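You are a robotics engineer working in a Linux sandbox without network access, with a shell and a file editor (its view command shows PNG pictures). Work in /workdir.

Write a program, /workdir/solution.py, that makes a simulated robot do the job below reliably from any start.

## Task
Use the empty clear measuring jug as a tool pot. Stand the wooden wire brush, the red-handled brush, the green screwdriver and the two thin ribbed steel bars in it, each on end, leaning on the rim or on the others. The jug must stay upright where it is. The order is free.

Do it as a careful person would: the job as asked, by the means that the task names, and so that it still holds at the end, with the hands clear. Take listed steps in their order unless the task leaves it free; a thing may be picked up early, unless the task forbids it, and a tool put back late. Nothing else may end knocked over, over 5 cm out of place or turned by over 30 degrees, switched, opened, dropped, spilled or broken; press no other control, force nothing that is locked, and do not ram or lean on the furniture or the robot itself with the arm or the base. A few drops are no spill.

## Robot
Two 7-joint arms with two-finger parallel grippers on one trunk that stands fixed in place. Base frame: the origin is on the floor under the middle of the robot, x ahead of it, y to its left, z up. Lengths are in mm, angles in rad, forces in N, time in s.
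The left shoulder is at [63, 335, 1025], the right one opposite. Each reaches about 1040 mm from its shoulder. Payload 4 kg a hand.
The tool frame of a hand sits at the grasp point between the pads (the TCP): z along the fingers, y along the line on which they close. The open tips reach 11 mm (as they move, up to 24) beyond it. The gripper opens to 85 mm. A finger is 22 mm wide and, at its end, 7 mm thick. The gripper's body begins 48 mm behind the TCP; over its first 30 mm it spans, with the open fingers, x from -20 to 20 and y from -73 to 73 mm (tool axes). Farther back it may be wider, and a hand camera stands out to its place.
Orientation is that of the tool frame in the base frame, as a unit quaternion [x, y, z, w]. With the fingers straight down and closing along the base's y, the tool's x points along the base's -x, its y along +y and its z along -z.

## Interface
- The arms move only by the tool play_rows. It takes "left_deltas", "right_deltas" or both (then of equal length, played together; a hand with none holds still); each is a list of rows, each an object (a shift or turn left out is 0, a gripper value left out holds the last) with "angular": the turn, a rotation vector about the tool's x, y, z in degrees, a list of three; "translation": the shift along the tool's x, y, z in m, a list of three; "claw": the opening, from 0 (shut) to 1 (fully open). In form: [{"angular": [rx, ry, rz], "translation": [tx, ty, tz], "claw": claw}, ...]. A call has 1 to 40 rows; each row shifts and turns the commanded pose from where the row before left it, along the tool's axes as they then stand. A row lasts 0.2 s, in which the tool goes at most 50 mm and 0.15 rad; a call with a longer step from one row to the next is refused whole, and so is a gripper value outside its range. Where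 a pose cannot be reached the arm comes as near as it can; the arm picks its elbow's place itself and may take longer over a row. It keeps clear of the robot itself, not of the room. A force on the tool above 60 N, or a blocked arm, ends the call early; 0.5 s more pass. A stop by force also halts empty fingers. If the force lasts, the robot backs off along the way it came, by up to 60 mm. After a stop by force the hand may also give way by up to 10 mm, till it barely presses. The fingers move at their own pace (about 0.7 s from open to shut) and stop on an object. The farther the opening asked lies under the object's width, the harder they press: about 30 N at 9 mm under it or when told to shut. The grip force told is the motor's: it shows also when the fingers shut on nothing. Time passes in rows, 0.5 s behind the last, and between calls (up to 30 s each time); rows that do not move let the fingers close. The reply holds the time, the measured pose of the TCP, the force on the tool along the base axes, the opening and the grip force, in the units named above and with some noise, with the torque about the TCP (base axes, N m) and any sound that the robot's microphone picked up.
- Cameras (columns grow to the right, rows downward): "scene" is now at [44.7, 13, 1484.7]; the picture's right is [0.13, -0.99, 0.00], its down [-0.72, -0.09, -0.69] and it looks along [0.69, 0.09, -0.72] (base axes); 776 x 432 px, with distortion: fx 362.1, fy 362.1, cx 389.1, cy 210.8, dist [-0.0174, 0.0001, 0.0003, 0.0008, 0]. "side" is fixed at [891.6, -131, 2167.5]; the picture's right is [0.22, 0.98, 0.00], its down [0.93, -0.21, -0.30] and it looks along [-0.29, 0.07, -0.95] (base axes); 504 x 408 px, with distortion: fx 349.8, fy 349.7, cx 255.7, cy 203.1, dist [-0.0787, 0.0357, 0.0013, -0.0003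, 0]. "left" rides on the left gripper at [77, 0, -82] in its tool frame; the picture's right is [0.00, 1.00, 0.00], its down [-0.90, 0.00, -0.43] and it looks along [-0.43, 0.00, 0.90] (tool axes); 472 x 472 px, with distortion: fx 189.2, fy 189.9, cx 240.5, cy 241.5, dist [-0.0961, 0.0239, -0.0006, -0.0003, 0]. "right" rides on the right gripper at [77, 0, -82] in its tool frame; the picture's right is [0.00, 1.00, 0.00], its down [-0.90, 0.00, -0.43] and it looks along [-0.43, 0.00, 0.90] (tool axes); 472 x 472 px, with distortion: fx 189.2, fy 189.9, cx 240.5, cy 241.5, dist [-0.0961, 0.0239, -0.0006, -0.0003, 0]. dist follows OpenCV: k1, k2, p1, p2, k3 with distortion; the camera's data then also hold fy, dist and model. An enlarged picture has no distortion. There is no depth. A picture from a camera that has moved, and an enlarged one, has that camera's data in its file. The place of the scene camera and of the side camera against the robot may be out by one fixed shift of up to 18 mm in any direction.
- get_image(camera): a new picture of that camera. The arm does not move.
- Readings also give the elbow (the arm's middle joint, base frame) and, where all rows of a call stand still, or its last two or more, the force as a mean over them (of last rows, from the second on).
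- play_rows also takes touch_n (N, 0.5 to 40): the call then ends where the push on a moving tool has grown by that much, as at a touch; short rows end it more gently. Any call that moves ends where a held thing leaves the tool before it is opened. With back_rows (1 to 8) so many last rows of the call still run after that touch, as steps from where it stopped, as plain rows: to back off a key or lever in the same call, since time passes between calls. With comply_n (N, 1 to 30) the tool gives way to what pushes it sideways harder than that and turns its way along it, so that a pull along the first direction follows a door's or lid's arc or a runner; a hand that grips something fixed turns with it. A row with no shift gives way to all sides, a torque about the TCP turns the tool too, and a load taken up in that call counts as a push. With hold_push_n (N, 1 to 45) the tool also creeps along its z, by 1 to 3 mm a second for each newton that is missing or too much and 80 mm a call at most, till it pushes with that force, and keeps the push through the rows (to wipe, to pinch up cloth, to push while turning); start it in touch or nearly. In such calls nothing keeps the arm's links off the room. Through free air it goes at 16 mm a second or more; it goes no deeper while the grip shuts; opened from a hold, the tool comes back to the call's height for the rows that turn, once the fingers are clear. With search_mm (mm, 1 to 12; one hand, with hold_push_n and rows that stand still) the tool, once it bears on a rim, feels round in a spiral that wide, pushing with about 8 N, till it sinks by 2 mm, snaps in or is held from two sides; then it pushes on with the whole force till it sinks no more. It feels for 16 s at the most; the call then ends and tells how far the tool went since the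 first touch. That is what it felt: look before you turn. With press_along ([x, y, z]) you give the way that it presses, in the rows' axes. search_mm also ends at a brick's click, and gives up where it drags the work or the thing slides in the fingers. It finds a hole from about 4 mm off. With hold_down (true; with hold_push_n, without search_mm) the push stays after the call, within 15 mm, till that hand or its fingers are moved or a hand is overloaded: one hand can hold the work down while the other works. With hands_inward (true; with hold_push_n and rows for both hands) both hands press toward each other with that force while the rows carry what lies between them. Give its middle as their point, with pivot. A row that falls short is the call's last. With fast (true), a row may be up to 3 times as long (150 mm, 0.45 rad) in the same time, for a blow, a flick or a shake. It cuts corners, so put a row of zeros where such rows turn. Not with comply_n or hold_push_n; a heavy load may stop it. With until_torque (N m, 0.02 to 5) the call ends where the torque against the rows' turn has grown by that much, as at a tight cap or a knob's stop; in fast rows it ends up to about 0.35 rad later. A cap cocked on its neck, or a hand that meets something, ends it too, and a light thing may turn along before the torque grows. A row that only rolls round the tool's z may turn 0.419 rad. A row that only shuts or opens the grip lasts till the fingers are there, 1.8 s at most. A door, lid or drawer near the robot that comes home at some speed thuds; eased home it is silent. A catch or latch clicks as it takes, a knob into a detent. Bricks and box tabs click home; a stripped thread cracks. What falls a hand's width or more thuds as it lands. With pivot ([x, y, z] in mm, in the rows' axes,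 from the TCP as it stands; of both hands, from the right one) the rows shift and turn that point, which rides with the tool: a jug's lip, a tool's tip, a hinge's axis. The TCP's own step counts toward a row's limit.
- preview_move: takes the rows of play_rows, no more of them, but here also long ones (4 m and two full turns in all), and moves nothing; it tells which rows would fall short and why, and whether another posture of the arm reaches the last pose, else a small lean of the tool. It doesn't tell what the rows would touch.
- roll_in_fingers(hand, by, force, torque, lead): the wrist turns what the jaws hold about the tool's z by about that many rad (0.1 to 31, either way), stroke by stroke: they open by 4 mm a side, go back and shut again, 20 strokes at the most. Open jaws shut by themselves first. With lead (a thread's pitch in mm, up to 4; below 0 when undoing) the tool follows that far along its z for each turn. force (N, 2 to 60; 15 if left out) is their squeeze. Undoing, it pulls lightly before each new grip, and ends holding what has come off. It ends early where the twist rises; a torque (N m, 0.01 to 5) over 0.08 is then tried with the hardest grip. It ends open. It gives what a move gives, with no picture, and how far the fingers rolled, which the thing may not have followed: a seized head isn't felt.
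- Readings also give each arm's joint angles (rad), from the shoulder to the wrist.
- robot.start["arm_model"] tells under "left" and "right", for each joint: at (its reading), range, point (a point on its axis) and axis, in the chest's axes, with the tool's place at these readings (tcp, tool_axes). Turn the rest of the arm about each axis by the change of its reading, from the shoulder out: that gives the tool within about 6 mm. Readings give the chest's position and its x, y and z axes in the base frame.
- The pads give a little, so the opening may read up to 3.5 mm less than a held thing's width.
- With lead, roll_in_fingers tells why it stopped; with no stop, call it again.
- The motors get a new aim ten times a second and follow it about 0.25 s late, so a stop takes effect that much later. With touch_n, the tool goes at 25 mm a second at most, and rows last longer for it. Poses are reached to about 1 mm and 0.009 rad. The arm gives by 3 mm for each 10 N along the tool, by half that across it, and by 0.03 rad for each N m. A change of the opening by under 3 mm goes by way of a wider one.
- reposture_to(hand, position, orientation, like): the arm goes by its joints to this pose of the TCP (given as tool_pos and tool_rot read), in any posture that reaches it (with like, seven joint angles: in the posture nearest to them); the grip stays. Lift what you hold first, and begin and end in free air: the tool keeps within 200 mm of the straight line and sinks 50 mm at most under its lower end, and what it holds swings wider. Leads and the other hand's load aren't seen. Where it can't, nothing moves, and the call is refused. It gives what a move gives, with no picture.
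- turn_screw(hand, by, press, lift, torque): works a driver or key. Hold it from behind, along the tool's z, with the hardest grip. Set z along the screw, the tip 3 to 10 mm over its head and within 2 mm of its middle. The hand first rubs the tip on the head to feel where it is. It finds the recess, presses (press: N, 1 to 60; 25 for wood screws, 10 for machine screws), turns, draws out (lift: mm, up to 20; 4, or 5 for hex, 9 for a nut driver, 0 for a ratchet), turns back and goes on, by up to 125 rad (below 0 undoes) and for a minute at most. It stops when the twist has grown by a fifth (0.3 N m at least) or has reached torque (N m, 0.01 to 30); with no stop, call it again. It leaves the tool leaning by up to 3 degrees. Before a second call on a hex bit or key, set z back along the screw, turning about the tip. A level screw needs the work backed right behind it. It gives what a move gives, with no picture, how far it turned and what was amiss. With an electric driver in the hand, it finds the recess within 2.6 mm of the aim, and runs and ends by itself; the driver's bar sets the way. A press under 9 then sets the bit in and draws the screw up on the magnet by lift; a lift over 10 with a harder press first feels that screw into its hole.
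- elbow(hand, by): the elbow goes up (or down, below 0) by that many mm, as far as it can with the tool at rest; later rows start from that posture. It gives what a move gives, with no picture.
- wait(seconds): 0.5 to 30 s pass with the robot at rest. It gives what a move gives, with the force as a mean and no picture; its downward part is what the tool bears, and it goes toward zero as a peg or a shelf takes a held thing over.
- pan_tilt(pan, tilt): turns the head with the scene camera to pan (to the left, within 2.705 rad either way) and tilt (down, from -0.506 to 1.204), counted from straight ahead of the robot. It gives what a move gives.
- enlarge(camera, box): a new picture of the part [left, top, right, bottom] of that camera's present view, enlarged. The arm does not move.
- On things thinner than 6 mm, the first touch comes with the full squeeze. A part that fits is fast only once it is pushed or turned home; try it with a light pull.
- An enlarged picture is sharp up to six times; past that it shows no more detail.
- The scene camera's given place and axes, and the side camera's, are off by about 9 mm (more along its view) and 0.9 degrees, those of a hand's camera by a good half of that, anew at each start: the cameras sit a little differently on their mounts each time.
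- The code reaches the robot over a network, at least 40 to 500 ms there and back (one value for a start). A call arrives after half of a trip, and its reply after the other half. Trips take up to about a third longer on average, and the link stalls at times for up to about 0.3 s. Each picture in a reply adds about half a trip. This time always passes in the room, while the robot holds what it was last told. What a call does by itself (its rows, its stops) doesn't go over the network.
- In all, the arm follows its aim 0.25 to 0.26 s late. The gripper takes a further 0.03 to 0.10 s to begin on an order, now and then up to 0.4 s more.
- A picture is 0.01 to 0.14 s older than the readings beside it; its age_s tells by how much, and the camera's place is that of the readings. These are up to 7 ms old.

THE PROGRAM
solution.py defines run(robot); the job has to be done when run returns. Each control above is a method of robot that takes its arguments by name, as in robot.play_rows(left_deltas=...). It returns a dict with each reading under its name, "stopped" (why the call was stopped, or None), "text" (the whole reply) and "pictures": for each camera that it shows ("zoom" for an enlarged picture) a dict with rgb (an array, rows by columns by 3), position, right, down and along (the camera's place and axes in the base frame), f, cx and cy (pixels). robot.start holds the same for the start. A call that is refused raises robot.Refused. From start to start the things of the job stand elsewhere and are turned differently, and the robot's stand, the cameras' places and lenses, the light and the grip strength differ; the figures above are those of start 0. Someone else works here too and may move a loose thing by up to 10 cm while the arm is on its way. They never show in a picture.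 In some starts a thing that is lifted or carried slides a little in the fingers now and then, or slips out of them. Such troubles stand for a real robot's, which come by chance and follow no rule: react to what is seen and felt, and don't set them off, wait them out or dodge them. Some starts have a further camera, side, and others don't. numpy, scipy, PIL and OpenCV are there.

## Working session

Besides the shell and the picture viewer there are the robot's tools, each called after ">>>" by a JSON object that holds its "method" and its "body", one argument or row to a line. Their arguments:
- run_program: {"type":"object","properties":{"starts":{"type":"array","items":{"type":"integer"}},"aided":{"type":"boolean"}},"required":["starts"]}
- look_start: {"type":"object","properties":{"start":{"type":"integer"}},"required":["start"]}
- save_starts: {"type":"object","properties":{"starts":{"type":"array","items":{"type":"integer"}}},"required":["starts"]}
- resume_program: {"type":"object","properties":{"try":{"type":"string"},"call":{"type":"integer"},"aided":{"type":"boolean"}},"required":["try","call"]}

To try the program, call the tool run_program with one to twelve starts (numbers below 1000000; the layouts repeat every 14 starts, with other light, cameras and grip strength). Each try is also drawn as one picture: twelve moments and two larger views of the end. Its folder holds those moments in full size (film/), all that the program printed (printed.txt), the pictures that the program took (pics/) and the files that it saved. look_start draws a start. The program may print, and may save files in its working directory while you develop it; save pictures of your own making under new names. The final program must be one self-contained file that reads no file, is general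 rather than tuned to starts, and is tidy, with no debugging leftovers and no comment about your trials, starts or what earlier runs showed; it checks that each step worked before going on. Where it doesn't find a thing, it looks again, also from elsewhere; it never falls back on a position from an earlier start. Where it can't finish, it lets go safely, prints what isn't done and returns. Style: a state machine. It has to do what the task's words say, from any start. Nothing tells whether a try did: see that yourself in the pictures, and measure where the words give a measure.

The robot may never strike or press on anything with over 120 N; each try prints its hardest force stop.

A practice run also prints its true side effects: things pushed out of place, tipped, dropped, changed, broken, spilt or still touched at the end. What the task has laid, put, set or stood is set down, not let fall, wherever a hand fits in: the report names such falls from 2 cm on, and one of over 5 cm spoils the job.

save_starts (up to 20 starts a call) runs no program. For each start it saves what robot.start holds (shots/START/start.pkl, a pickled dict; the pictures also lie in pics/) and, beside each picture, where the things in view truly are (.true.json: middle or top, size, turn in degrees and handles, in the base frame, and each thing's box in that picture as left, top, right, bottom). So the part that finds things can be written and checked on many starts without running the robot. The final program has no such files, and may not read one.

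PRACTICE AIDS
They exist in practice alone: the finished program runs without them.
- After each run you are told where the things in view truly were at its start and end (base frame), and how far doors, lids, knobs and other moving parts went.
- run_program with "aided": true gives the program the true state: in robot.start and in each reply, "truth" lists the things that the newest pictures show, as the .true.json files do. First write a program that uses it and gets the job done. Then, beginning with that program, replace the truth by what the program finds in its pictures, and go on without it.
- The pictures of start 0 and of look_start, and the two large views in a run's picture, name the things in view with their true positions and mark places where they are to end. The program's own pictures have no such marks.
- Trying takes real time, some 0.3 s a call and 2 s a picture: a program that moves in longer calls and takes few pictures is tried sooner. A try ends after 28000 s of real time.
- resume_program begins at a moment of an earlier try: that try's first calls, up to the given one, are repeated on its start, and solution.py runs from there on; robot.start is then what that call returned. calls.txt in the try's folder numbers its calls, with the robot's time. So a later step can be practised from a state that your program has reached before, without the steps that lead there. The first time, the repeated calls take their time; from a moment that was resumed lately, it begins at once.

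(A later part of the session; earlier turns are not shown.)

View /workdir/pics/a.png

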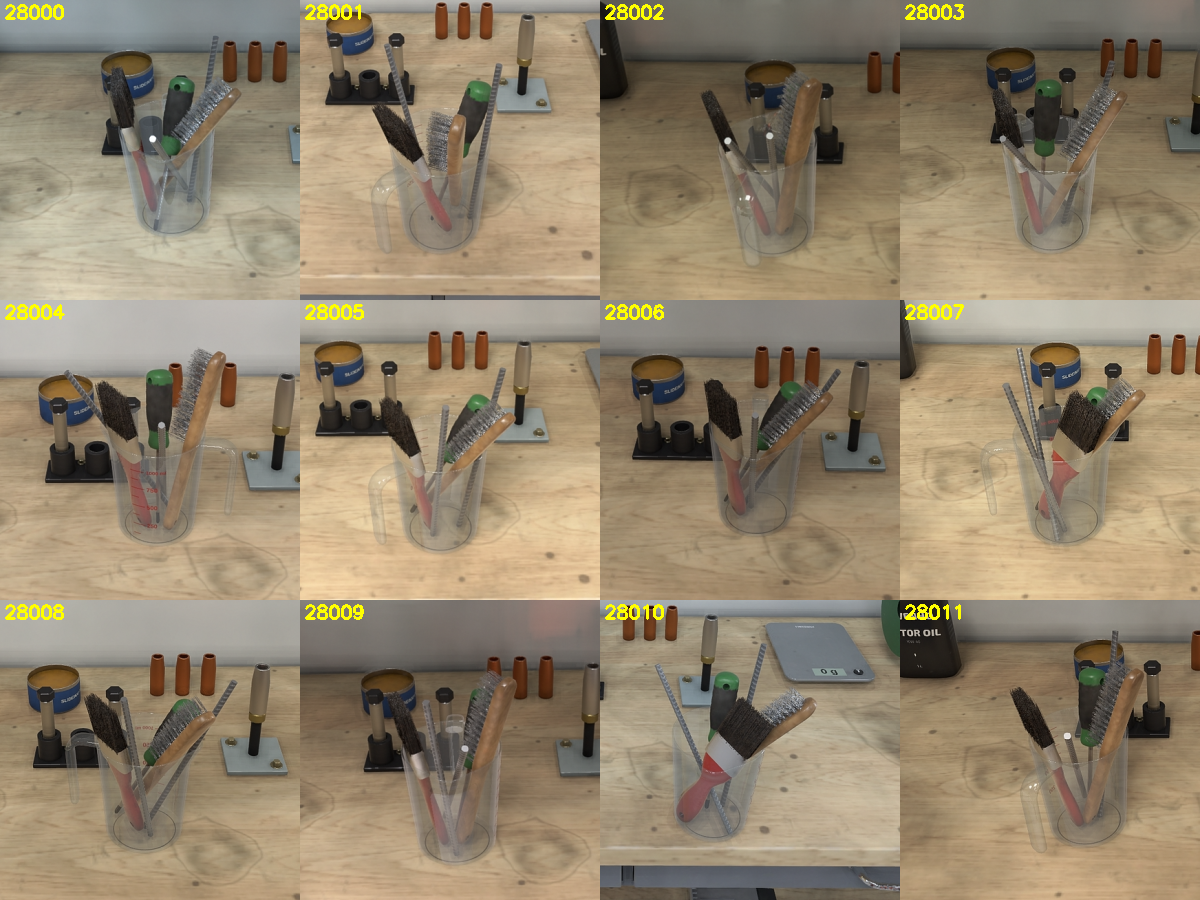

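```bash
cd /workdir/dev; sed -n 1,134p src/10_view.py; cat src/30_jug.py; python - <<'EOF'
import ast,re
src=open('sol.py').read(); t=ast.parse(src)
names=[n.name for n in ast.walk(t) if isinstance(n,(ast.FunctionDef,ast.ClassDef))]+[x.id for n in ast.walk(t) if isinstance(n,ast.Assign) for x in ast.walk(n) if isinstance(x,ast.Name) and isinstance(x.ctx,ast.Store)]
print('used once:',[n for n in set(names) if len(re.findall(r'\b'+n+r'\b',src))<2])
print(re.findall(r'.*(?:open\(|start \d|trial|debug|TODO|truth|pickle).*',src))
EOF
```

```text
# ---------------------------------------------------------------- pictures

class Grid:
    """The map of the work area: rows run along x and columns along y."""
    STEP = 2.0
    LOW, HIGH = np.array([380.0, -820.0]), np.array([1200.0, 820.0])
    XY = np.stack(np.meshgrid(np.arange(LOW[0], HIGH[0], STEP), np.arange(LOW[1], HIGH[1], STEP),
                              indexing="ij"), -1)

    @classmethod
    def plane(cls, z, stride=1):
        xy = cls.XY[::stride, ::stride]
        return np.dstack([xy, np.full(xy.shape[:2], z)])

    @classmethod
    def at(cls, image, points):
        cell = np.rint((points[..., :2] - cls.LOW) / cls.STEP).astype(int)
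        return image[np.clip(cell[..., 0], 0, image.shape[0] - 1), np.clip(cell[..., 1], 0, image.shape[1] - 1)]


class View:
    """An enlarged, hence undistorted, picture and the camera that took it."""

    def __init__(self, camera, picture, mount):
        self.camera, self.rgb = camera, np.asarray(picture["rgb"])
        self.f, self.centre = picture["f"], np.array([picture["cx"], picture["cy"]])
        self.told = np.array(picture["position"], float), unit([picture[k] for k in ("right", "down", "along")])
        self.remount(mount)

    def remount(self, mount):
        """Corrects the told pose by a shift and a turn in the camera's own axes."""
        position, axes = self.told
        self.position, self.axes = position + mount[:3] @ axes, turn(mount[3:]).T @ axes

    def project(self, points):
        d = (points - self.position) @ self.axes.T
        return self.centre + self.f * d[..., :2] / np.maximum(d[..., 2:], 1)

    def rays(self, pixels):
        return np.concatenate([(pixels - self.centre) / self.f, np.ones_like(pixels[..., :1])], -1) @ self.axes

    def ground(self, pixels, z):
        """Where the rays through these pixels meet the level z."""
        rays = self.rays(pixels)
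        return self.position + rays * (z - self.position[2]) / np.minimum(rays[..., 2:], -1e-3)

    def pixels(self):
        rows, columns = self.rgb.shape[:2]
        return np.dstack(np.meshgrid(np.arange(columns), np.arange(rows))).astype(float)

    def sample(self, image, points, outside=0.0):
        """The image's values at these points of the room."""
        uv = self.project(points).astype(np.float32).reshape(-1, 2)
        padded = np.resize(uv, (-(-len(uv) // 1024), 1024, 2))
        values = cv2.remap(image, padded, None, cv2.INTER_LINEAR, borderValue=outside)
        return values.reshape(-1, *image.shape[2:])[:len(uv)].reshape(points.shape[:-1] + image.shape[2:])

    def read_colours(self, level, typical=None):
        """Measures every pixel's colour and brightness against those of the bare bench near it."""
        logs = np.log(blur(self.rgb, 0.6) + 6)
        colour = np.dstack([logs[..., 0] - logs[..., 1], logs[..., 1] - logs[..., 2], logs.mean(2)])
        spot = self.ground(self.pixels(), level)[..., :2]
        within = np.all((spot > Grid.LOW) & (spot < Grid.HIGH), -1)
        if typical is None:
            warm = (colour[..., 0] > 0.02) & (colour[..., 0] + colour[..., 1] > 0.22) & (colour[..., 2] > 3.7)
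            typical = np.median(colour[within & warm] if np.sum(within & warm) > 500 else colour[within], axis=0)
        wood = within & np.all(np.abs(colour - typical) < (0.08, 0.09, 0.7), -1)
        for sigma, limits in ((14, (0.05, 0.06, 0.3)), (10, (0.035, 0.04, 0.25)), (10, (0.06, 0.08, 0.35))):
            sums = cv2.resize(np.dstack([colour * wood[..., None], wood]).astype(np.float32), None,
                              fx=0.25, fy=0.25, interpolation=cv2.INTER_AREA)
            sums = blur(sums, sigma) + 0.02 * blur(sums, 3 * sigma) + 1e-3 * np.append(typical, 1)
            bench = cv2.resize((sums[..., :3] / sums[..., 3:]).astype(np.float32), wood.shape[::-1])
            wood = within & np.all(np.abs(colour - bench) < limits, -1)
        self.typical, self.bare = typical, wood.astype(np.float32)
        redder, yellower, self.light = np.moveaxis(colour - bench, 2, 0).copy()
        warmer, lit = redder + yellower, ramp(colour[..., 2], 2.6, 3.1)
        hazy = (warmer > -0.2) & (warmer < 0.09) & (np.abs(self.light) < 0.5) & within
        specks = cv2.morphologyEx(redder - yellower, cv2.MORPH_TOPHAT, disc(3))
        self.looks = {
            "red": ramp(redder, 0.2, 0.45) * ramp(yellower, 0.2, 0.05) * lit,
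            "green": ramp(redder, -0.25, -0.42) * ramp(yellower, -0.22, -0.1) * lit,
            "amber": ramp(warmer, 0.04, 0.17) * ramp(warmer, 0.8, 0.55) * ramp(self.light, -1.2, -0.9),
            "steel": np.maximum(np.clip(-warmer, -0.1, 0.45) * lit / 0.3 - np.minimum(self.light, 0.2) / 0.6, 0),
            "haze": np.where(cv2.erode(hazy.astype(np.uint8), disc(1)), -blur(warmer, 0.7), np.float32(np.nan)),
            "print": ramp(specks, 0.04, 0.12) * ramp(self.light, -0.8, -0.5),
        }
        self.looks["amber"] *= 1 - cv2.dilate(self.looks["red"], disc(2))
        for look, glare in (("red", 5), ("green", 4), ("amber", 9)):
            self.looks[look] = cv2.morphologyEx(self.looks[look], cv2.MORPH_CLOSE, self.patch(glare, level))

    def patch(self, radius, level):
        """A disc of pixels about as large as one of this radius on the bench in the middle of the picture."""
        ray = unit(self.rays(np.array(self.rgb.shape[1::-1]) / 2))
        return disc(np.clip(radius * self.f * max(-ray[2], 0.5) / (self.position[2] - level), 1, 30))

    def cover(self, centres, radii):
        """The pixels that these balls cover."""
        rays, toward = unit(self.rays(self.pixels()[::2, ::2])).astype(np.float32), centres - self.position
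        distance = np.linalg.norm(toward, axis=1)
        mask = np.zeros(rays.shape[:2], np.uint8)
        for way, sine in zip(unit(toward)[distance > radii], (radii / distance)[distance > radii]):
            mask |= rays @ way.astype(np.float32) > np.sqrt(1 - sine ** 2)
        return cv2.resize(mask, self.rgb.shape[1::-1], interpolation=cv2.INTER_NEAREST) > 0

    def hide(self, centres, radii, but=()):
        """Marks what these balls cover as not seen, but for what plainly has one of the given looks."""
        covered = self.cover(centres, radii)
        for look, image in self.looks.items():
            image[covered & ~((image > 0.5) & (look in but))] = np.nan


def match_grain(a, b, grain, level, reach):
    """Pixel pairs that show the same patch of bare bench in two views."""
    half, pairs = 20, []
    (image_a, bare_a), (image_b, bare_b) = grain[a], grain[b]
    both = cv2.blur(bare_a * bare_b, (2 * half, 2 * half))
    edge = half + reach
    for i, j in itertools.product(range(edge, both.shape[0] - edge, 20), range(edge, both.shape[1] - edge, 20)):
        if both[i, j] < 0.7:
            continue
        fit = cv2.matchTemplate(image_b[i - edge:i + edge, j - edge:j + edge],
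                                image_a[i - half:i + half, j - half:j + half], cv2.TM_CCOEFF_NORMED)
        r, c = np.unravel_index(fit.argmax(), fit.shape)
        if fit[r, c] > 0.55 and 0 < r < 2 * reach and 0 < c < 2 * reach:
            peak = [(v[2] - v[0]) / (4 * v[1] - 2 * v[0] - 2 * v[2] + 1e-6)
                    for v in (fit[r - 1:r + 2, c], fit[r, c - 1:c + 2])]
            here = np.append(Grid.XY[i, j], level)
            there = here + Grid.STEP * np.array([r - reach + peak[0], c - reach + peak[1], 0])
            pairs.append([a.project(here), b.project(there)])
    return np.array(pairs)


def calibrate(views, mounts, level):

# ---------------------------------------------------------------- the jug

@dataclass
class Jug:
    """base is the middle of its underside; handle is the bearing of its handle."""
    base: np.ndarray
    handle: float = 0.0
    doubted: bool = False
    HEIGHT, FLOOR, WALL, RING = 145.0, 4.0, 3.0, 40.5

    @classmethod
    def radius(cls, height):
        return 49 + 11 * height / cls.HEIGHT

    def balls(self):
        heights = np.linspace(20, self.HEIGHT - 25, 8)
        return self.base + UP * heights[:, None], self.radius(heights) + 4

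    def unveil(self, view):
        """Allows for the jug's hazy wall, behind which red and steel look paler and wood can't be told."""
        rings = [self.base + UP * h + heading(np.arange(24) * np.pi / 12) * self.radius(h) for h in (0, self.HEIGHT)]
        outline = cv2.convexHull(np.rint(view.project(np.vstack(rings))).astype(np.int32))
        behind = cv2.fillConvexPoly(np.zeros(view.rgb.shape[:2], np.uint8), outline, 1) > 0
        view.looks["amber"][behind] = np.nan
        view.looks["red"][behind] = np.minimum(2 * view.looks["red"][behind], 1)
        view.looks["steel"][behind] = 1.7 * view.looks["steel"][behind] - 0.2

    def clearance(self, points, solid):
        """Signed distance to the jug with its handle and spout; solid counts its inside as taken."""
        d = points - self.base
        height, out = d[..., 2], np.hypot(d[..., 0], d[..., 1])
        beyond = out - self.radius(np.clip(height, 0, self.HEIGHT))
        side = beyond if solid else np.abs(beyond + self.WALL / 2) - self.WALL / 2
        body = corner_distance(side, height - self.HEIGHT)
        along, across = d @ heading(self.handle), np.abs(d @ heading(self.handle + np.pi / 2))
        handle = corner_distance(corner_distance(np.abs(along - 80) - 22, across - 12), height - 142)
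        spout = np.hypot(np.hypot(along + 65, across), height - 137) - 9
        return np.minimum(body, np.minimum(handle, spout))


def corner_distance(a, b):
    """Signed distance to the region where both signed distances are negative."""
    return np.hypot(np.maximum(a, 0), np.maximum(b, 0)) + np.minimum(np.maximum(a, b), 0)


def outline_support(bases, view, gap):
    """How much of a jug's outline shows as a step from hazy to clear bench, for each base."""
    toward = view.position - bases
    bearing = np.arctan2(toward[:, 1:2], toward[:, :1])
    graze = np.arccos(np.minimum(Jug.radius(toward[:, 2:]) / np.hypot(toward[:, :1], toward[:, 1:2]), 1))
    rise, foot, top = np.linspace(10, 135, 9), np.linspace(-1, 1, 13), np.linspace(0, 1, 15)
    angles = bearing + np.hstack([graze * foot, graze + 0 * rise, 0 * rise - graze, graze + 2 * (np.pi - graze) * top])
    heights = np.concatenate([2 + 0 * foot, rise, rise, Jug.HEIGHT + 0 * top])[:, None]
    inner, outer = (view.sample(view.looks["haze"], bases[:, None] + UP * heights
                                + heading(angles) * (Jug.radius(heights) + d), np.nan) for d in (-gap, gap))
    return np.nansum(np.clip((inner - outer) / 0.05, -1, 1) - 0.15, axis=1) / len(heights)


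def ring_support(bases, view):
    """How much of the thin dark ring under a jug's floor shows, for each base."""
    around = heading(np.linspace(0, 2 * np.pi, 40, endpoint=False))
    inner, ring, outer = (view.sample(view.light, bases[:, None] + UP + around * (Jug.RING + d)) for d in (-3, 0, 3))
    return np.clip((np.minimum(inner, outer) - ring) / 0.08, 0, 1).mean(1)


def fit_jug(views, level, near=None, reach=None):
    """Finds the jug, anywhere or within reach of a place; returns its base and the support, about 0.6 a view."""
    def score(rows):
        bases = np.column_stack([rows, np.full(len(rows), level)])
        return sum(outline_support(bases, view, 2.5) + 0.5 * ring_support(bases, view) for view in views)

    bases = Grid.plane(level, 3 if near is None else 2).reshape(-1, 3)
    if near is not None:
        bases = bases[np.linalg.norm(bases - near, axis=1) < reach]
    coarse = sum(outline_support(bases, view, 5) for view in views)
    xy, value = refine(score, bases[coarse.argmax(), :2], [4, 4])
    return np.append(xy, level), value


def find_handle(jug, views):
    """The handle's bearing: a strip of haze stands off there, and the red scale lies 84 degrees before it."""
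    bearings = np.radians(np.arange(0, 360, 3))
    strip = np.array([(72, 132), (84, 128), (92, 115), (94, 100), (95, 85), (95, 70), (95, 55), (95, 42)])
    points = jug.base + heading(bearings)[:, None] * strip[:, :1] + UP * strip[:, 1:]
    outward, heights = heading(bearings - np.radians(84))[:, None], np.arange(25, 135, 1.5)[:, None]
    scale = jug.base + outward * jug.radius(heights) + UP * heights
    total = 0
    for view in views:
        across = unit(np.cross(np.gradient(points, axis=1), points - view.position))
        haze = np.where(view.cover(*jug.balls()), np.float32(np.nan), view.looks["haze"])
        left, middle, right = (view.sample(haze, points + d * across, np.nan) for d in (-14, 0, 14))
        total = total + np.nansum(np.clip((middle - np.fmax(left, right)) / 0.03, -0.3, 1), axis=1)
        facing = np.abs(dot(unit(scale - view.position), outward))
        total = total + np.nansum(facing * view.sample(view.looks["print"], scale), axis=1)
    return bearings[ndimage.gaussian_filter1d(total, 1, mode="wrap").argmax()]


def fit_standing(tool, jug, views):
    """Looks for the tool standing in the jug, by preference as it stood; returns its foot and axis, or None.

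    A pose is a row of: where the foot stands, where the axis passes the rim's height, how far the foot is raised.
    """
    kind, rise, stood = tool.kind, jug.HEIGHT - jug.FLOOR, tool.place == "jug"
    before = np.concatenate([(tool.point(s / tool.axis[2]) - jug.base)[:2] for s in (0, rise)] + [[0]]) if stood else 0

    def poses(rows):
        feet = jug.base + np.column_stack([rows[:, :2], jug.FLOOR + np.abs(rows[:, 4])])
        return feet, unit(np.column_stack([rows[:, 2:4] - rows[:, :2], np.full(len(rows), rise)]))

    def score(rows):
        outside = np.maximum(np.hypot(*rows[:, :2].T) - 45, 0) + np.maximum(np.hypot(*rows[:, 2:4].T) - 55, 0)
        moved = stood * (0.001 * np.hypot(*(rows - before)[:, :2].T) + 0.003 * np.hypot(*(rows - before)[:, 2:4].T))
        return support(kind, *poses(rows), views) - 0.05 * outside - 0.006 * np.abs(rows[:, 4]) - moved

    rows = np.random.default_rng(2).uniform(-1, 1, (12000, 5)) * [46, 46, 55, 55, 0]
    starts = list(rows[np.argsort(-score(rows))[:3]]) + [before] * stood
    row, _ = max((refine(score, start, [7, 7, 5, 5, 3], rounds=10) for start in starts), key=lambda fit: fit[1])
    feet, axes = poses(row[None])
    return (feet[0], axes[0]) if support(kind, feet, axes, views)[0] > (0.03 if stood else 0.25) else None
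used once: ['carry', 'recover', 'survey', 'choose', 'search', 'lay_down', 'inspect', 'release']
[]
```

```bash
cd /workdir; cmp solution.py dev/sol029.py && echo same; wc -l solution.py; python -c "import ast;ast.parse(open('solution.py').read());print('parses')"; ls | head -50
```

```text
same
1890 solution.py
parses
dev
pics
runs
shots
solution.py
start0
```

>>> {"method": "run_program", "body": {
  "starts": [1021,1022,1023,1024,1025,1026,1027,1028,1029,1030,1031,1032],
  "aided": false
}}

```text
start 1021: the program ran to its end; ended at 599 s after 273 calls; force stops 0; side effects: none; picture: runs/030_start1021/film.png
truly, at the start (base frame, mm): wire brush middle [701.0, -440.0, 920.0], turned 19.0 degrees; measuring jug middle [620.0, 19.0, 972.0], turned 101.0 degrees; grease brush middle [629.0, 487.0, 908.0], turned -9.0 degrees; cross screwdriver middle [921.0, 260.0, 915.0], turned -63.0 degrees; ribbed cross bar middle [660.0, -231.0, 904.0], turned 150.0 degrees; ribbed cross bar middle [734.0, -126.0, 904.0], turned -173.0 degrees
truly, at the end (base frame, mm): wire brush middle [608.0, -15.0, 1027.0], turned -133.0 degrees; measuring jug middle [621.0, 20.0, 972.0], turned 101.0 degrees; grease brush middle [607.0, 40.0, 1013.0], turned 118.0 degrees; cross screwdriver middle [636.0, -5.0, 993.0], turned 87.0 degrees; ribbed cross bar middle [654.0, -30.0, 1023.0], turned -79.0 degrees; ribbed cross bar middle [578.0, -10.0, 1025.0], turned -119.0 degrees; steel test coupon middle [678.0, -550.0, 905.0], turned -80.0 degrees
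truly, parts that move: left workbench drawer slides from 0 (shut) to 415 (open) mm: 0 at the start, 0 to 0 on the way, 0 at the end; vice jaw slides from 0 (shut) to 80 (open) mm: -0 at the start, -0 to -0 on the way, -0 at the end; vice screw bar turns from 0 (shut) to 200 (open) degrees: -0 at the start, -0 to -0 on the way, -0 at the end; right workbench drawer slides from 0 (shut) to 415 (open) mm: 0 at the start, 0 to 0 on the way, 0 at the end; parts scale tare button slides from 0 (shut) to 2 (open) mm: -0 at the start, -0 to -0 on the way, -0 at the end; bench grinder switch turns from -7 (shut) to 7 (open) degrees: -7 at the start, -7 to -7 on the way, -7 at the end; bench grinder wheels turns from 0 (shut) to 180 (open) degrees: 0 at the start, 0 to 0 on the way, 0 at the end
All five tools stand in the jug.

start 1022: the program ran to its end; ended at 475 s after 239 calls; force stops 0; side effects: none; picture: runs/030_start1022/film.png
truly, at the start (base frame, mm): wire brush middle [728.0, -376.0, 920.0], turned 155.0 degrees; measuring jug middle [716.0, 77.0, 972.0], turned 2.0 degrees; grease brush middle [573.0, 475.0, 908.0], turned -80.0 degrees; cross screwdriver middle [817.0, 412.0, 915.0], turned 173.0 degrees; ribbed cross bar middle [649.0, -255.0, 904.0], turned 178.0 degrees; ribbed cross bar middle [603.0, -165.0, 904.0], turned 10.0 degrees
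truly, at the end (base frame, mm): wire brush middle [672.0, 82.0, 1021.0], turned 164.0 degrees; measuring jug middle [715.0, 76.0, 972.0], turned 1.0 degrees; grease brush middle [698.0, 112.0, 1012.0], turned 90.0 degrees; cross screwdriver middle [704.0, 75.0, 994.0], turned 162.0 degrees; ribbed cross bar middle [722.0, 46.0, 1014.0], turned -12.0 degrees; ribbed cross bar middle [668.0, 46.0, 1022.0], turned -111.0 degrees; spattered gas nozzle middle [848.0, -140.0, 1022.0], turned 0.0 degrees; rebar offcut middle [735.0, 560.0, 912.0], turned -93.0 degrees; rebar offcut middle [757.0, 560.0, 912.0], turned -91.0 degrees; offcut tin middle [768.0, 560.0, 925.0], turned -90.0 degrees; rebar offcut middle [779.0, 560.0, 912.0], turned -89.0 degrees; steel test coupon middle [628.0, -500.0, 905.0], turned -80.0 degrees; bending pin middle [848.0, 170.0, 965.0], turned 0.0 degrees; left workbench drawer middle [695.0, 404.0, 778.0], slid to 0.0 (shut 0.0, open 415.0); rebar offcut middle [801.0, 560.0, 912.0], turned -87.0 degrees; steel test coupon middle [718.0, -500.0, 905.0], turned -97.0 degrees
truly, parts that move: left workbench drawer slides from 0 (shut) to 415 (open) mm: 0 at the start, 0 to 0 on the way, 0 at the end; vice jaw slides from 0 (shut) to 80 (open) mm: -0 at the start, -0 to -0 on the way, -0 at the end; vice screw bar turns from 0 (shut) to 200 (open) degrees: -0 at the start, -0 to -0 on the way, -0 at the end; parts scale tare button slides from 0 (shut) to 2 (open) mm: -0 at the start, -0 to -0 on the way, -0 at the end; right workbench drawer slides from 0 (shut) to 415 (open) mm: 0 at the start, 0 to 0 on the way, 0 at the end; bench grinder switch turns from -7 (shut) to 7 (open) degrees: -7 at the start, -7 to -7 on the way, -7 at the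 end
The green screwdriver couldn't be gripped there.
The wire brush couldn't be gripped there.
All five tools stand in the jug.

start 1023: the program ran to its end; ended at 498 s after 234 calls; force stops 0; side effects: none; picture: runs/030_start1023/film.png
truly, at the start (base frame, mm): wire brush middle [657.0, -339.0, 920.0], turned -161.0 degrees; measuring jug middle [572.0, 6.0, 972.0], turned 140.0 degrees; grease brush middle [616.0, 473.0, 908.0], turned 102.0 degrees; cross screwdriver middle [810.0, 248.0, 915.0], turned 4.0 degrees; ribbed cross bar middle [697.0, -234.0, 904.0], turned 168.0 degrees; ribbed cross bar middle [656.0, -158.0, 904.0], turned 170.0 degrees
truly, at the end (base frame, mm): wire brush middle [573.0, -26.0, 1027.0], turned -128.0 degrees; measuring jug middle [572.0, 6.0, 972.0], turned 141.0 degrees; grease brush middle [567.0, 10.0, 1008.0], turned -144.0 degrees; cross screwdriver middle [595.0, -2.0, 993.0], turned 130.0 degrees; ribbed cross bar middle [585.0, 48.0, 1029.0], turned 61.0 degrees; ribbed cross bar middle [592.0, -52.0, 1028.0], turned -71.0 degrees; steel test coupon middle [628.0, -500.0, 905.0], turned -80.0 degrees
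truly, parts that move: left workbench drawer slides from 0 (shut) to 415 (open) mm: 0 at the start, 0 to 0 on the way, 0 at the end; vice jaw slides from 0 (shut) to 80 (open) mm: -0 at the start, -0 to -0 on the way, -0 at the end; vice screw bar turns from 0 (shut) to 200 (open) degrees: -0 at the start, -0 to -0 on the way, -0 at the end; parts scale tare button slides from 0 (shut) to 2 (open) mm: -0 at the start, -0 to -0 on the way, -0 at the end; right workbench drawer slides from 0 (shut) to 415 (open) mm: 0 at the start, 0 to 0 on the way, 0 at the end; bench grinder switch turns from -7 (shut) to 7 (open) degrees: -7 at the start, -7 to -7 on the way, -7 at the end
All five tools stand in the jug.

start 1024: the program ran to its end; ended at 533 s after 231 calls; force stops 0; side effects: none; picture: runs/030_start1024/film.png
truly, at the start (base frame, mm): wire brush middle [589.0, -485.0, 920.0], turned -79.0 degrees; measuring jug middle [713.0, 125.0, 972.0], turned 170.0 degrees; grease brush middle [681.0, 442.0, 908.0], turned -62.0 degrees; cross screwdriver middle [710.0, 276.0, 915.0], turned 165.0 degrees; ribbed cross bar middle [754.0, -309.0, 904.0], turned 121.0 degrees; ribbed cross bar middle [677.0, -109.0, 904.0], turned 175.0 degrees
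truly, at the end (base frame, mm): wire brush middle [711.0, 91.0, 1035.0], turned -114.0 degrees; measuring jug middle [713.0, 124.0, 972.0], turned 170.0 degrees; grease brush middle [707.0, 154.0, 1013.0], turned 120.0 degrees; cross screwdriver middle [758.0, 119.0, 1003.0], turned 157.0 degrees; ribbed cross bar middle [700.0, 126.0, 1009.0], turned 167.0 degrees; ribbed cross bar middle [744.0, 78.0, 1026.0], turned -69.0 degrees; spattered gas nozzle middle [898.0, -140.0, 1022.0], turned 0.0 degrees; rebar offcut middle [785.0, 560.0, 912.0], turned -93.0 degrees; rebar offcut middle [807.0, 560.0, 912.0], turned -91.0 degrees; offcut tin middle [818.0, 560.0, 925.0], turned -90.0 degrees; rebar offcut middle [829.0, 560.0, 912.0], turned -89.0 degrees; vice jaw middle [558.0, 760.0, 970.0], slid to -0.0 (shut 0.0, open 80.0); rebar offcut middle [851.0, 560.0, 912.0], turned -87.0 degrees; left workbench drawer middle [745.0, 404.0, 778.0], slid to 0.0 (shut 0.0, open 415.0); vice screw bar middle [483.0, 760.0, 946.0], turned to -0.0 degrees (shut 0.0, open 200.0); steel test coupon middle [678.0, -500.0, 905.0], turned -80.0 degrees
truly, parts that move: left workbench drawer slides from 0 (shut) to 415 (open) mm: 0 at the start, 0 to 0 on the way, 0 at the end; vice jaw slides from 0 (shut) to 80 (open) mm: -0 at the start, -0 to -0 on the way, -0 at the end; vice screw bar turns from 0 (shut) to 200 (open) degrees: -0 at the start, -0 to -0 on the way, -0 at the end; parts scale tare button slides from 0 (shut) to 2 (open) mm: -0 at the start, -0 to -0 on the way, -0 at the end; right workbench drawer slides from 0 (shut) to 415 (open) mm: 0 at the start, 0 to 0 on the way, 0 at the end; bench grinder switch turns from -7 (shut) to 7 (open) degrees: -7 at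 the start, -7 to -7 on the way, -7 at the end
The red-handled brush isn't where it was.
All five tools stand in the jug.

start 1025: the program ran to its end; ended at 552 s after 253 calls; force stops 0; side effects: none; picture: runs/030_start1025/film.png
truly, at the start (base frame, mm): wire brush middle [669.0, -465.0, 920.0], turned -178.0 degrees; measuring jug middle [696.0, 44.0, 972.0], turned 35.0 degrees; grease brush middle [694.0, 316.0, 908.0], turned 84.0 degrees; cross screwdriver middle [813.0, 310.0, 915.0], turned 93.0 degrees; ribbed cross bar middle [721.0, -390.0, 904.0], turned -177.0 degrees; ribbed cross bar middle [668.0, -114.0, 904.0], turned -163.0 degrees
truly, at the end (base frame, mm): wire brush middle [661.0, 17.0, 1024.0], turned -156.0 degrees; measuring jug middle [694.0, 45.0, 972.0], turned 33.0 degrees; grease brush middle [662.0, 72.0, 1013.0], turned 148.0 degrees; cross screwdriver middle [701.0, 25.0, 1000.0], turned 131.0 degrees; ribbed cross bar middle [724.0, 61.0, 1027.0], turned 11.0 degrees; ribbed cross bar middle [633.0, 28.0, 1026.0], turned -157.0 degrees; spattered gas nozzle middle [898.0, -190.0, 1022.0], turned 0.0 degrees; rebar offcut middle [785.0, 510.0, 912.0], turned -93.0 degrees; rebar offcut middle [807.0, 510.0, 912.0], turned -91.0 degrees; offcut tin middle [818.0, 510.0, 925.0], turned -90.0 degrees; steel test coupon middle [678.0, -550.0, 905.0], turned -80.0 degrees; left workbench drawer middle [745.0, 354.0, 778.0], slid to 0.0 (shut 0.0, open 415.0); vice jaw middle [558.0, 710.0, 970.0], slid to -0.0 (shut 0.0, open 80.0); rebar offcut middle [829.0, 510.0, 912.0], turned -89.0 degrees
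truly, parts that move: left workbench drawer slides from 0 (shut) to 415 (open) mm: 0 at the start, 0 to 0 on the way, 0 at the end; vice jaw slides from 0 (shut) to 80 (open) mm: -0 at the start, -0 to -0 on the way, -0 at the end; vice screw bar turns from 0 (shut) to 200 (open) degrees: -0 at the start, -0 to -0 on the way, -0 at the end; right workbench drawer slides from 0 (shut) to 415 (open) mm: 0 at the start, 0 to 0 on the way, 0 at the end; parts scale tare button slides from 0 (shut) to 2 (open) mm: -0 at the start, -0 to -0 on the way, -0 at the end; bench grinder switch turns from -7 (shut) to 7 (open) degrees: -7 at the start, -7 to -7 on the way, -7 at the end
The green screwdriver isn't where it was.
The green screwdriver isn't where it was.
The green screwdriver slipped out of the fingers.
All five tools stand in the jug.

start 1026: the program ran to its end; ended at 535 s after 239 calls; force stops 0; side effects: none; picture: runs/030_start1026/film.png
truly, at the start (base frame, mm): wire brush middle [651.0, -405.0, 920.0], turned 165.0 degrees; measuring jug middle [785.0, -27.0, 972.0], turned -101.0 degrees; grease brush middle [682.0, 349.0, 908.0], turned -23.0 degrees; cross screwdriver middle [605.0, 8.0, 915.0], turned -101.0 degrees; ribbed cross bar middle [638.0, -271.0, 904.0], turned 170.0 degrees; ribbed cross bar middle [680.0, 3.0, 904.0], turned -94.0 degrees
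truly, at the end (base frame, mm): wire brush middle [779.0, -34.0, 1025.0], turned -131.0 degrees; measuring jug middle [785.0, -27.0, 972.0], turned -102.0 degrees; grease brush middle [766.0, 21.0, 1013.0], turned 123.0 degrees; cross screwdriver middle [812.0, -12.0, 998.0], turned 109.0 degrees; ribbed cross bar middle [740.0, -21.0, 1027.0], turned -147.0 degrees; ribbed cross bar middle [801.0, 43.0, 1024.0], turned -92.0 degrees; spattered gas nozzle middle [898.0, -190.0, 1022.0], turned 0.0 degrees; bending pin middle [898.0, 120.0, 965.0], turned 0.0 degrees; steel test coupon middle [678.0, -550.0, 905.0], turned -80.0 degrees; rebar offcut middle [785.0, 510.0, 912.0], turned -93.0 degrees; steel test coupon middle [768.0, -550.0, 905.0], turned -97.0 degrees; rebar offcut middle [807.0, 510.0, 912.0], turned -91.0 degrees; offcut tin middle [818.0, 510.0, 925.0], turned -90.0 degrees; left workbench drawer middle [745.0, 354.0, 778.0], slid to 0.0 (shut 0.0, open 415.0); rebar offcut middle [829.0, 510.0, 912.0], turned -89.0 degrees; bending pin middle [898.0, 20.0, 965.0], turned 0.0 degrees
truly, parts that move: left workbench drawer slides from 0 (shut) to 415 (open) mm: 0 at the start, 0 to 0 on the way, 0 at the end; vice jaw slides from 0 (shut) to 80 (open) mm: -0 at the start, -0 to -0 on the way, -0 at the end; vice screw bar turns from 0 (shut) to 200 (open) degrees: -0 at the start, -0 to -0 on the way, -0 at the end; right workbench drawer slides from 0 (shut) to 415 (open) mm: 0 at the start, 0 to 0 on the way, 0 at the end; parts scale tare button slides from 0 (shut) to 2 (open) mm: -0 at the start, -0 to -0 on the way, -0 at the end
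The steel bar didn't reach the jug's floor.
All five tools stand in the jug.

start 1027: the program ran to its end; ended at 650 s after 317 calls; force stops 0; side effects: none; picture: runs/030_start1027/film.png
truly, at the start (base frame, mm): wire brush middle [665.0, -380.0, 920.0], turned -2.0 degrees; measuring jug middle [663.0, 1.0, 972.0], turned 124.0 degrees; grease brush middle [584.0, 255.0, 908.0], turned 94.0 degrees; cross screwdriver middle [821.0, 279.0, 915.0], turned 137.0 degrees; ribbed cross bar middle [738.0, -168.0, 904.0], turned 168.0 degrees; ribbed cross bar middle [700.0, -120.0, 904.0], turned 0.0 degrees
truly, at the end (base frame, mm): wire brush middle [654.0, -29.0, 1026.0], turned -136.0 degrees; measuring jug middle [662.0, 2.0, 972.0], turned 125.0 degrees; grease brush middle [651.0, 23.0, 1013.0], turned 143.0 degrees; cross screwdriver middle [693.0, -18.0, 994.0], turned 104.0 degrees; ribbed cross bar middle [682.0, -58.0, 1025.0], turned -70.0 degrees; ribbed cross bar middle [626.0, -26.0, 1025.0], turned 53.0 degrees; steel test coupon middle [678.0, -500.0, 905.0], turned -80.0 degrees; steel test coupon middle [768.0, -500.0, 905.0], turned -97.0 degrees; spattered gas nozzle middle [898.0, -140.0, 1022.0], turned 0.0 degrees; bending pin middle [898.0, 170.0, 965.0], turned 0.0 degrees
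truly, parts that move: left workbench drawer slides from 0 (shut) to 415 (open) mm: 0 at the start, 0 to 0 on the way, 0 at the end; vice jaw slides from 0 (shut) to 80 (open) mm: -0 at the start, -0 to -0 on the way, -0 at the end; vice screw bar turns from 0 (shut) to 200 (open) degrees: -0 at the start, -0 to -0 on the way, -0 at the end; parts scale tare button slides from 0 (shut) to 2 (open) mm: -0 at the start, -0 to -0 on the way, -0 at the end; right workbench drawer slides from 0 (shut) to 415 (open) mm: 0 at the start, 0 to 0 on the way, 0 at the end; bench grinder switch turns from -7 (shut) to 7 (open) degrees: -7 at the start, -7 to -7 on the way, -7 at the end; bench grinder wheels turns from 0 (shut) to 180 (open) degrees: 0 at the start, 0 to 0 on the way, 0 at the end
The steel bar didn't reach the jug's floor.
All five tools stand in the jug.

start 1028: the program ran to its end; ended at 568 s after 264 calls; force stops 0; side effects: none; picture: runs/030_start1028/film.png
truly, at the start (base frame, mm): wire brush middle [652.0, -175.0, 920.0], turned 176.0 degrees; measuring jug middle [729.0, 6.0, 972.0], turned -4.0 degrees; grease brush middle [717.0, 319.0, 908.0], turned -18.0 degrees; cross screwdriver middle [553.0, 224.0, 915.0], turned 80.0 degrees; ribbed cross bar middle [625.0, -370.0, 904.0], turned 153.0 degrees; ribbed cross bar middle [650.0, -120.0, 904.0], turned 0.0 degrees
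truly, at the end (base frame, mm): wire brush middle [695.0, -25.0, 1038.0], turned -124.0 degrees; measuring jug middle [729.0, 6.0, 972.0], turned -3.0 degrees; grease brush middle [695.0, 37.0, 1011.0], turned 126.0 degrees; cross screwdriver middle [739.0, -1.0, 1004.0], turned 167.0 degrees; ribbed cross bar middle [684.0, 5.0, 1006.0], turned -178.0 degrees; ribbed cross bar middle [657.0, 11.0, 1024.0], turned 1.0 degrees; steel test coupon middle [628.0, -500.0, 905.0], turned -80.0 degrees; spattered gas nozzle middle [848.0, -140.0, 1022.0], turned 0.0 degrees; bending pin middle [848.0, 170.0, 965.0], turned 0.0 degrees; steel test coupon middle [718.0, -500.0, 905.0], turned -97.0 degrees; bending pin middle [848.0, 70.0, 965.0], turned 0.0 degrees; rebar offcut middle [735.0, 560.0, 912.0], turned -93.0 degrees; left workbench drawer middle [695.0, 404.0, 778.0], slid to 0.0 (shut 0.0, open 415.0); right workbench drawer middle [695.0, -404.0, 778.0], slid to 0.0 (shut 0.0, open 415.0); rebar offcut middle [757.0, 560.0, 912.0], turned -91.0 degrees; offcut tin middle [768.0, 560.0, 925.0], turned -90.0 degrees
truly, parts that move: left workbench drawer slides from 0 (shut) to 415 (open) mm: 0 at the start, 0 to 0 on the way, 0 at the end; vice jaw slides from 0 (shut) to 80 (open) mm: -0 at the start, -0 to -0 on the way, -0 at the end; vice screw bar turns from 0 (shut) to 200 (open) degrees: -0 at the start, -0 to -0 on the way, -0 at the end; parts scale tare button slides from 0 (shut) to 2 (open) mm: -0 at the start, -0 to -0 on the way, -0 at the end; right workbench drawer slides from 0 (shut) to 415 (open) mm: 0 at the start, 0 to 0 on the way, 0 at the end
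The red-handled brush slipped out of the fingers.
All five tools stand in the jug.

start 1029: the program ran to its end; ended at 427 s after 208 calls; force stops 0; side effects: none; picture: runs/030_start1029/film.png
truly, at the start (base frame, mm): wire brush middle [722.0, -362.0, 920.0], turned 166.0 degrees; measuring jug middle [694.0, 84.0, 972.0], turned 95.0 degrees; grease brush middle [651.0, 369.0, 908.0], turned 77.0 degrees; cross screwdriver middle [869.0, 280.0, 915.0], turned 52.0 degrees; ribbed cross bar middle [672.0, -232.0, 904.0], turned 10.0 degrees; ribbed cross bar middle [641.0, -107.0, 904.0], turned 14.0 degrees
truly, at the end (base frame, mm): wire brush middle [683.0, 47.0, 1026.0], turned -130.0 degrees; measuring jug middle [693.0, 84.0, 972.0], turned 95.0 degrees; grease brush middle [680.0, 107.0, 1014.0], turned 107.0 degrees; cross screwdriver middle [716.0, 65.0, 997.0], turned 99.0 degrees; ribbed cross bar middle [647.0, 71.0, 1026.0], turned -17.0 degrees; ribbed cross bar middle [701.0, 24.0, 1014.0], turned 91.0 degrees; rebar offcut middle [785.0, 510.0, 912.0], turned -93.0 degrees; spattered gas nozzle middle [898.0, -190.0, 1022.0], turned 0.0 degrees; rebar offcut middle [807.0, 510.0, 912.0], turned -91.0 degrees; offcut tin middle [818.0, 510.0, 925.0], turned -90.0 degrees; vice jaw middle [558.0, 710.0, 970.0], slid to -0.0 (shut 0.0, open 80.0); rebar offcut middle [829.0, 510.0, 912.0], turned -89.0 degrees; vice screw bar middle [483.0, 710.0, 946.0], turned to -0.0 degrees (shut 0.0, open 200.0); left workbench drawer middle [745.0, 354.0, 778.0], slid to 0.0 (shut 0.0, open 415.0); rebar offcut middle [851.0, 510.0, 912.0], turned -87.0 degrees
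truly, parts that move: left workbench drawer slides from 0 (shut) to 415 (open) mm: 0 at the start, 0 to 0 on the way, 0 at the end; vice jaw slides from 0 (shut) to 80 (open) mm: -0 at the start, -0 to -0 on the way, -0 at the end; vice screw bar turns from 0 (shut) to 200 (open) degrees: -0 at the start, -0 to -0 on the way, -0 at the end; right workbench drawer slides from 0 (shut) to 415 (open) mm: 0 at the start, 0 to 0 on the way, 0 at the end; parts scale tare button slides from 0 (shut) to 2 (open) mm: -0 at the start, -0 to -0 on the way, -0 at the end
All five tools stand in the jug.

start 1030: the program ran to its end; ended at 486 s after 234 calls; force stops 0; side effects: none; picture: runs/030_start1030/film.png
truly, at the start (base frame, mm): wire brush middle [750.0, -414.0, 920.0], turned 171.0 degrees; measuring jug middle [744.0, -7.0, 972.0], turned 81.0 degrees; grease brush middle [842.0, 309.0, 908.0], turned 169.0 degrees; cross screwdriver middle [703.0, 151.0, 915.0], turned -13.0 degrees; ribbed cross bar middle [832.0, -258.0, 904.0], turned 170.0 degrees; ribbed cross bar middle [656.0, -147.0, 904.0], turned -172.0 degrees
truly, at the end (base frame, mm): wire brush middle [729.0, -43.0, 1026.0], turned -138.0 degrees; measuring jug middle [745.0, -7.0, 972.0], turned 81.0 degrees; grease brush middle [723.0, 10.0, 1012.0], turned 128.0 degrees; cross screwdriver middle [754.0, -28.0, 995.0], turned 93.0 degrees; ribbed cross bar middle [692.0, -22.0, 1028.0], turned -175.0 degrees; ribbed cross bar middle [774.0, -46.0, 1017.0], turned -84.0 degrees; spattered gas nozzle middle [898.0, -190.0, 1022.0], turned 0.0 degrees; steel test coupon middle [678.0, -550.0, 905.0], turned -80.0 degrees; bending pin middle [898.0, 120.0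, 965.0], turned 0.0 degrees; steel test coupon middle [768.0, -550.0, 905.0], turned -97.0 degrees; rebar offcut middle [785.0, 510.0, 912.0], turned -93.0 degrees; rebar offcut middle [807.0, 510.0, 912.0], turned -91.0 degrees; left workbench drawer middle [745.0, 354.0, 778.0], slid to 0.0 (shut 0.0, open 415.0); offcut tin middle [818.0, 510.0, 925.0], turned -90.0 degrees; rebar offcut middle [829.0, 510.0, 912.0], turned -89.0 degrees; bending pin middle [898.0, 20.0, 965.0], turned 0.0 degrees
truly, parts that move: left workbench drawer slides from 0 (shut) to 415 (open) mm: 0 at the start, 0 to 0 on the way, 0 at the end; vice jaw slides from 0 (shut) to 80 (open) mm: -0 at the start, -0 to -0 on the way, -0 at the end; vice screw bar turns from 0 (shut) to 200 (open) degrees: -0 at the start, -0 to -0 on the way, -0 at the end; right workbench drawer slides from 0 (shut) to 415 (open) mm: 0 at the start, 0 to 0 on the way, 0 at the end; parts scale tare button slides from 0 (shut) to 2 (open) mm: -0 at the start, -0 to -0 on the way, -0 at the end
All five tools stand in the jug.

start 1031: the program ran to its end; ended at 639 s after 317 calls; force stops 0; side effects: none; picture: runs/030_start1031/film.png
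truly, at the start (base frame, mm): wire brush middle [807.0, -369.0, 920.0], turned 30.0 degrees; measuring jug middle [785.0, 50.0, 972.0], turned 0.0 degrees; grease brush middle [703.0, 457.0, 908.0], turned 48.0 degrees; cross screwdriver middle [725.0, 196.0, 915.0], turned -26.0 degrees; ribbed cross bar middle [651.0, -184.0, 904.0], turned 86.0 degrees; ribbed cross bar middle [816.0, -140.0, 904.0], turned -149.0 degrees
truly, at the end (base frame, mm): wire brush middle [748.0, 25.0, 1033.0], turned -128.0 degrees; measuring jug middle [785.0, 50.0, 972.0], turned 0.0 degrees; grease brush middle [756.0, 86.0, 1013.0], turned 113.0 degrees; cross screwdriver middle [790.0, 39.0, 1002.0], turned 121.0 degrees; ribbed cross bar middle [714.0, 51.0, 1023.0], turned 8.0 degrees; ribbed cross bar middle [775.0, 2.0, 1027.0], turned -62.0 degrees; spattered gas nozzle middle [948.0, -140.0, 1022.0], turned 0.0 degrees; steel test coupon middle [728.0, -500.0, 905.0], turned -80.0 degrees; rebar offcut middle [835.0, 560.0, 912.0], turned -93.0 degrees; bending pin middle [948.0, 170.0, 965.0], turned 0.0 degrees; rebar offcut middle [857.0, 560.0, 912.0], turned -91.0 degrees; steel test coupon middle [818.0, -500.0, 905.0], turned -97.0 degrees; left workbench drawer middle [795.0, 404.0, 778.0], slid to 0.0 (shut 0.0, open 415.0); offcut tin middle [868.0, 560.0, 925.0], turned -90.0 degrees; rebar offcut middle [879.0, 560.0, 912.0], turned -89.0 degrees
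truly, parts that move: left workbench drawer slides from 0 (shut) to 415 (open) mm: 0 at the start, 0 to 0 on the way, 0 at the end; vice jaw slides from 0 (shut) to 80 (open) mm: -0 at the start, -0 to -0 on the way, -0 at the end; vice screw bar turns from 0 (shut) to 200 (open) degrees: -0 at the start, -0 to -0 on the way, -0 at the end; parts scale tare button slides from 0 (shut) to 2 (open) mm: -0 at the start, -0 to -0 on the way, -0 at the end; right workbench drawer slides from 0 (shut) to 415 (open) mm: 0 at the start, 0 to 0 on the way, 0 at the end; bench grinder switch turns from -7 (shut) to 7 (open) degrees: -7 at the start, -7 to -7 on the way, -7 at the end; bench grinder wheels turns from 0 (shut) to 180 (open) degrees: 0 at the start, 0 to 0 on the way, 0 at the end
The red-handled brush couldn't be gripped there.
The steel bar didn't reach the jug's floor.
All five tools stand in the jug.

start 1032: the program ran to its end; ended at 585 s after 276 calls; force stops 0; side effects: none; picture: runs/030_start1032/film.png
truly, at the start (base frame, mm): wire brush middle [759.0, -321.0, 920.0], turned 176.0 degrees; measuring jug middle [621.0, -118.0, 972.0], turned -14.0 degrees; grease brush middle [840.0, 321.0, 908.0], turned 9.0 degrees; cross screwdriver middle [626.0, 169.0, 915.0], turned 5.0 degrees; ribbed cross bar middle [749.0, -418.0, 904.0], turned 8.0 degrees; ribbed cross bar middle [727.0, -264.0, 904.0], turned -179.0 degrees
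truly, at the end (base frame, mm): wire brush middle [589.0, -146.0, 1036.0], turned -117.0 degrees; measuring jug middle [621.0, -118.0, 972.0], turned -14.0 degrees; grease brush middle [588.0, -80.0, 1013.0], turned 126.0 degrees; cross screwdriver middle [631.0, -117.0, 1004.0], turned 160.0 degrees; ribbed cross bar middle [577.0, -113.0, 1008.0], turned 12.0 degrees; ribbed cross bar middle [640.0, -150.0, 1027.0], turned -36.0 degrees; steel test coupon middle [678.0, -500.0, 905.0], turned -80.0 degrees; steel test coupon middle [768.0, -500.0, 905.0], turned -97.0 degrees; bending pin middle [898.0, 170.0, 965.0], turned 0.0 degrees
truly, parts that move: left workbench drawer slides from 0 (shut) to 415 (open) mm: 0 at the start, 0 to 0 on the way, 0 at the end; vice jaw slides from 0 (shut) to 80 (open) mm: -0 at the start, -0 to -0 on the way, -0 at the end; vice screw bar turns from 0 (shut) to 200 (open) degrees: -0 at the start, -0 to -0 on the way, -0 at the end; parts scale tare button slides from 0 (shut) to 2 (open) mm: -0 at the start, -0 to -0 on the way, -0 at the end; right workbench drawer slides from 0 (shut) to 415 (open) mm: 0 at the start, 0 to 0 on the way, 0 at the end; bench grinder switch turns from -7 (shut) to 7 (open) degrees: -7 at the start, -7 to -7 on the way, -7 at the end; bench grinder wheels turns from 0 (shut) to 180 (open) degrees: 0 at the start, 0 to 0 on the way, 0 at the end
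All five tools stand in the jug.
```

```bash
cd /workdir/dev; cat endw.py; python endw.py 030; ls -la /workdir/pics/a.png; ls /workdir/runs | grep ^030; cmp ../solution.py sol029.py && echo same
```

```text
"""endw.py RUN: the last head-camera picture of each try."""
import sys,glob,cv2,numpy as np
ims=[]
for d in sorted(glob.glob(f'/workdir/runs/{sys.argv[1]}*')):
    im=cv2.imread(sorted(glob.glob(d+'/pics/*zoom*.png'),key=lambda f:int(f.split('/')[-1].split('_')[0]))[-1]); h,w=im.shape[:2]; m=min(h,w)
    im=cv2.resize(im[(h-m)//2:(h+m)//2,(w-m)//2:(w+m)//2],(300,300),interpolation=cv2.INTER_AREA); cv2.putText(im,d.split('start')[-1],(4,18),0,.6,(0,255,255),2); ims.append(im)
ims+=[ims[0]*0]*(-len(ims)%4)
cv2.imwrite('/workdir/pics/a.png',np.vstack([np.hstack(ims[i:i+4]) for i in range(0,len(ims),4)]))
-rw-r--r-- 1 agent agent 1412159 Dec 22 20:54 /workdir/pics/a.png
030_start1021
030_start1022
030_start1023
030_start1024
030_start1025
030_start1026
030_start1027
030_start1028
030_start1029
030_start1030
030_start1031
030_start1032
same
```

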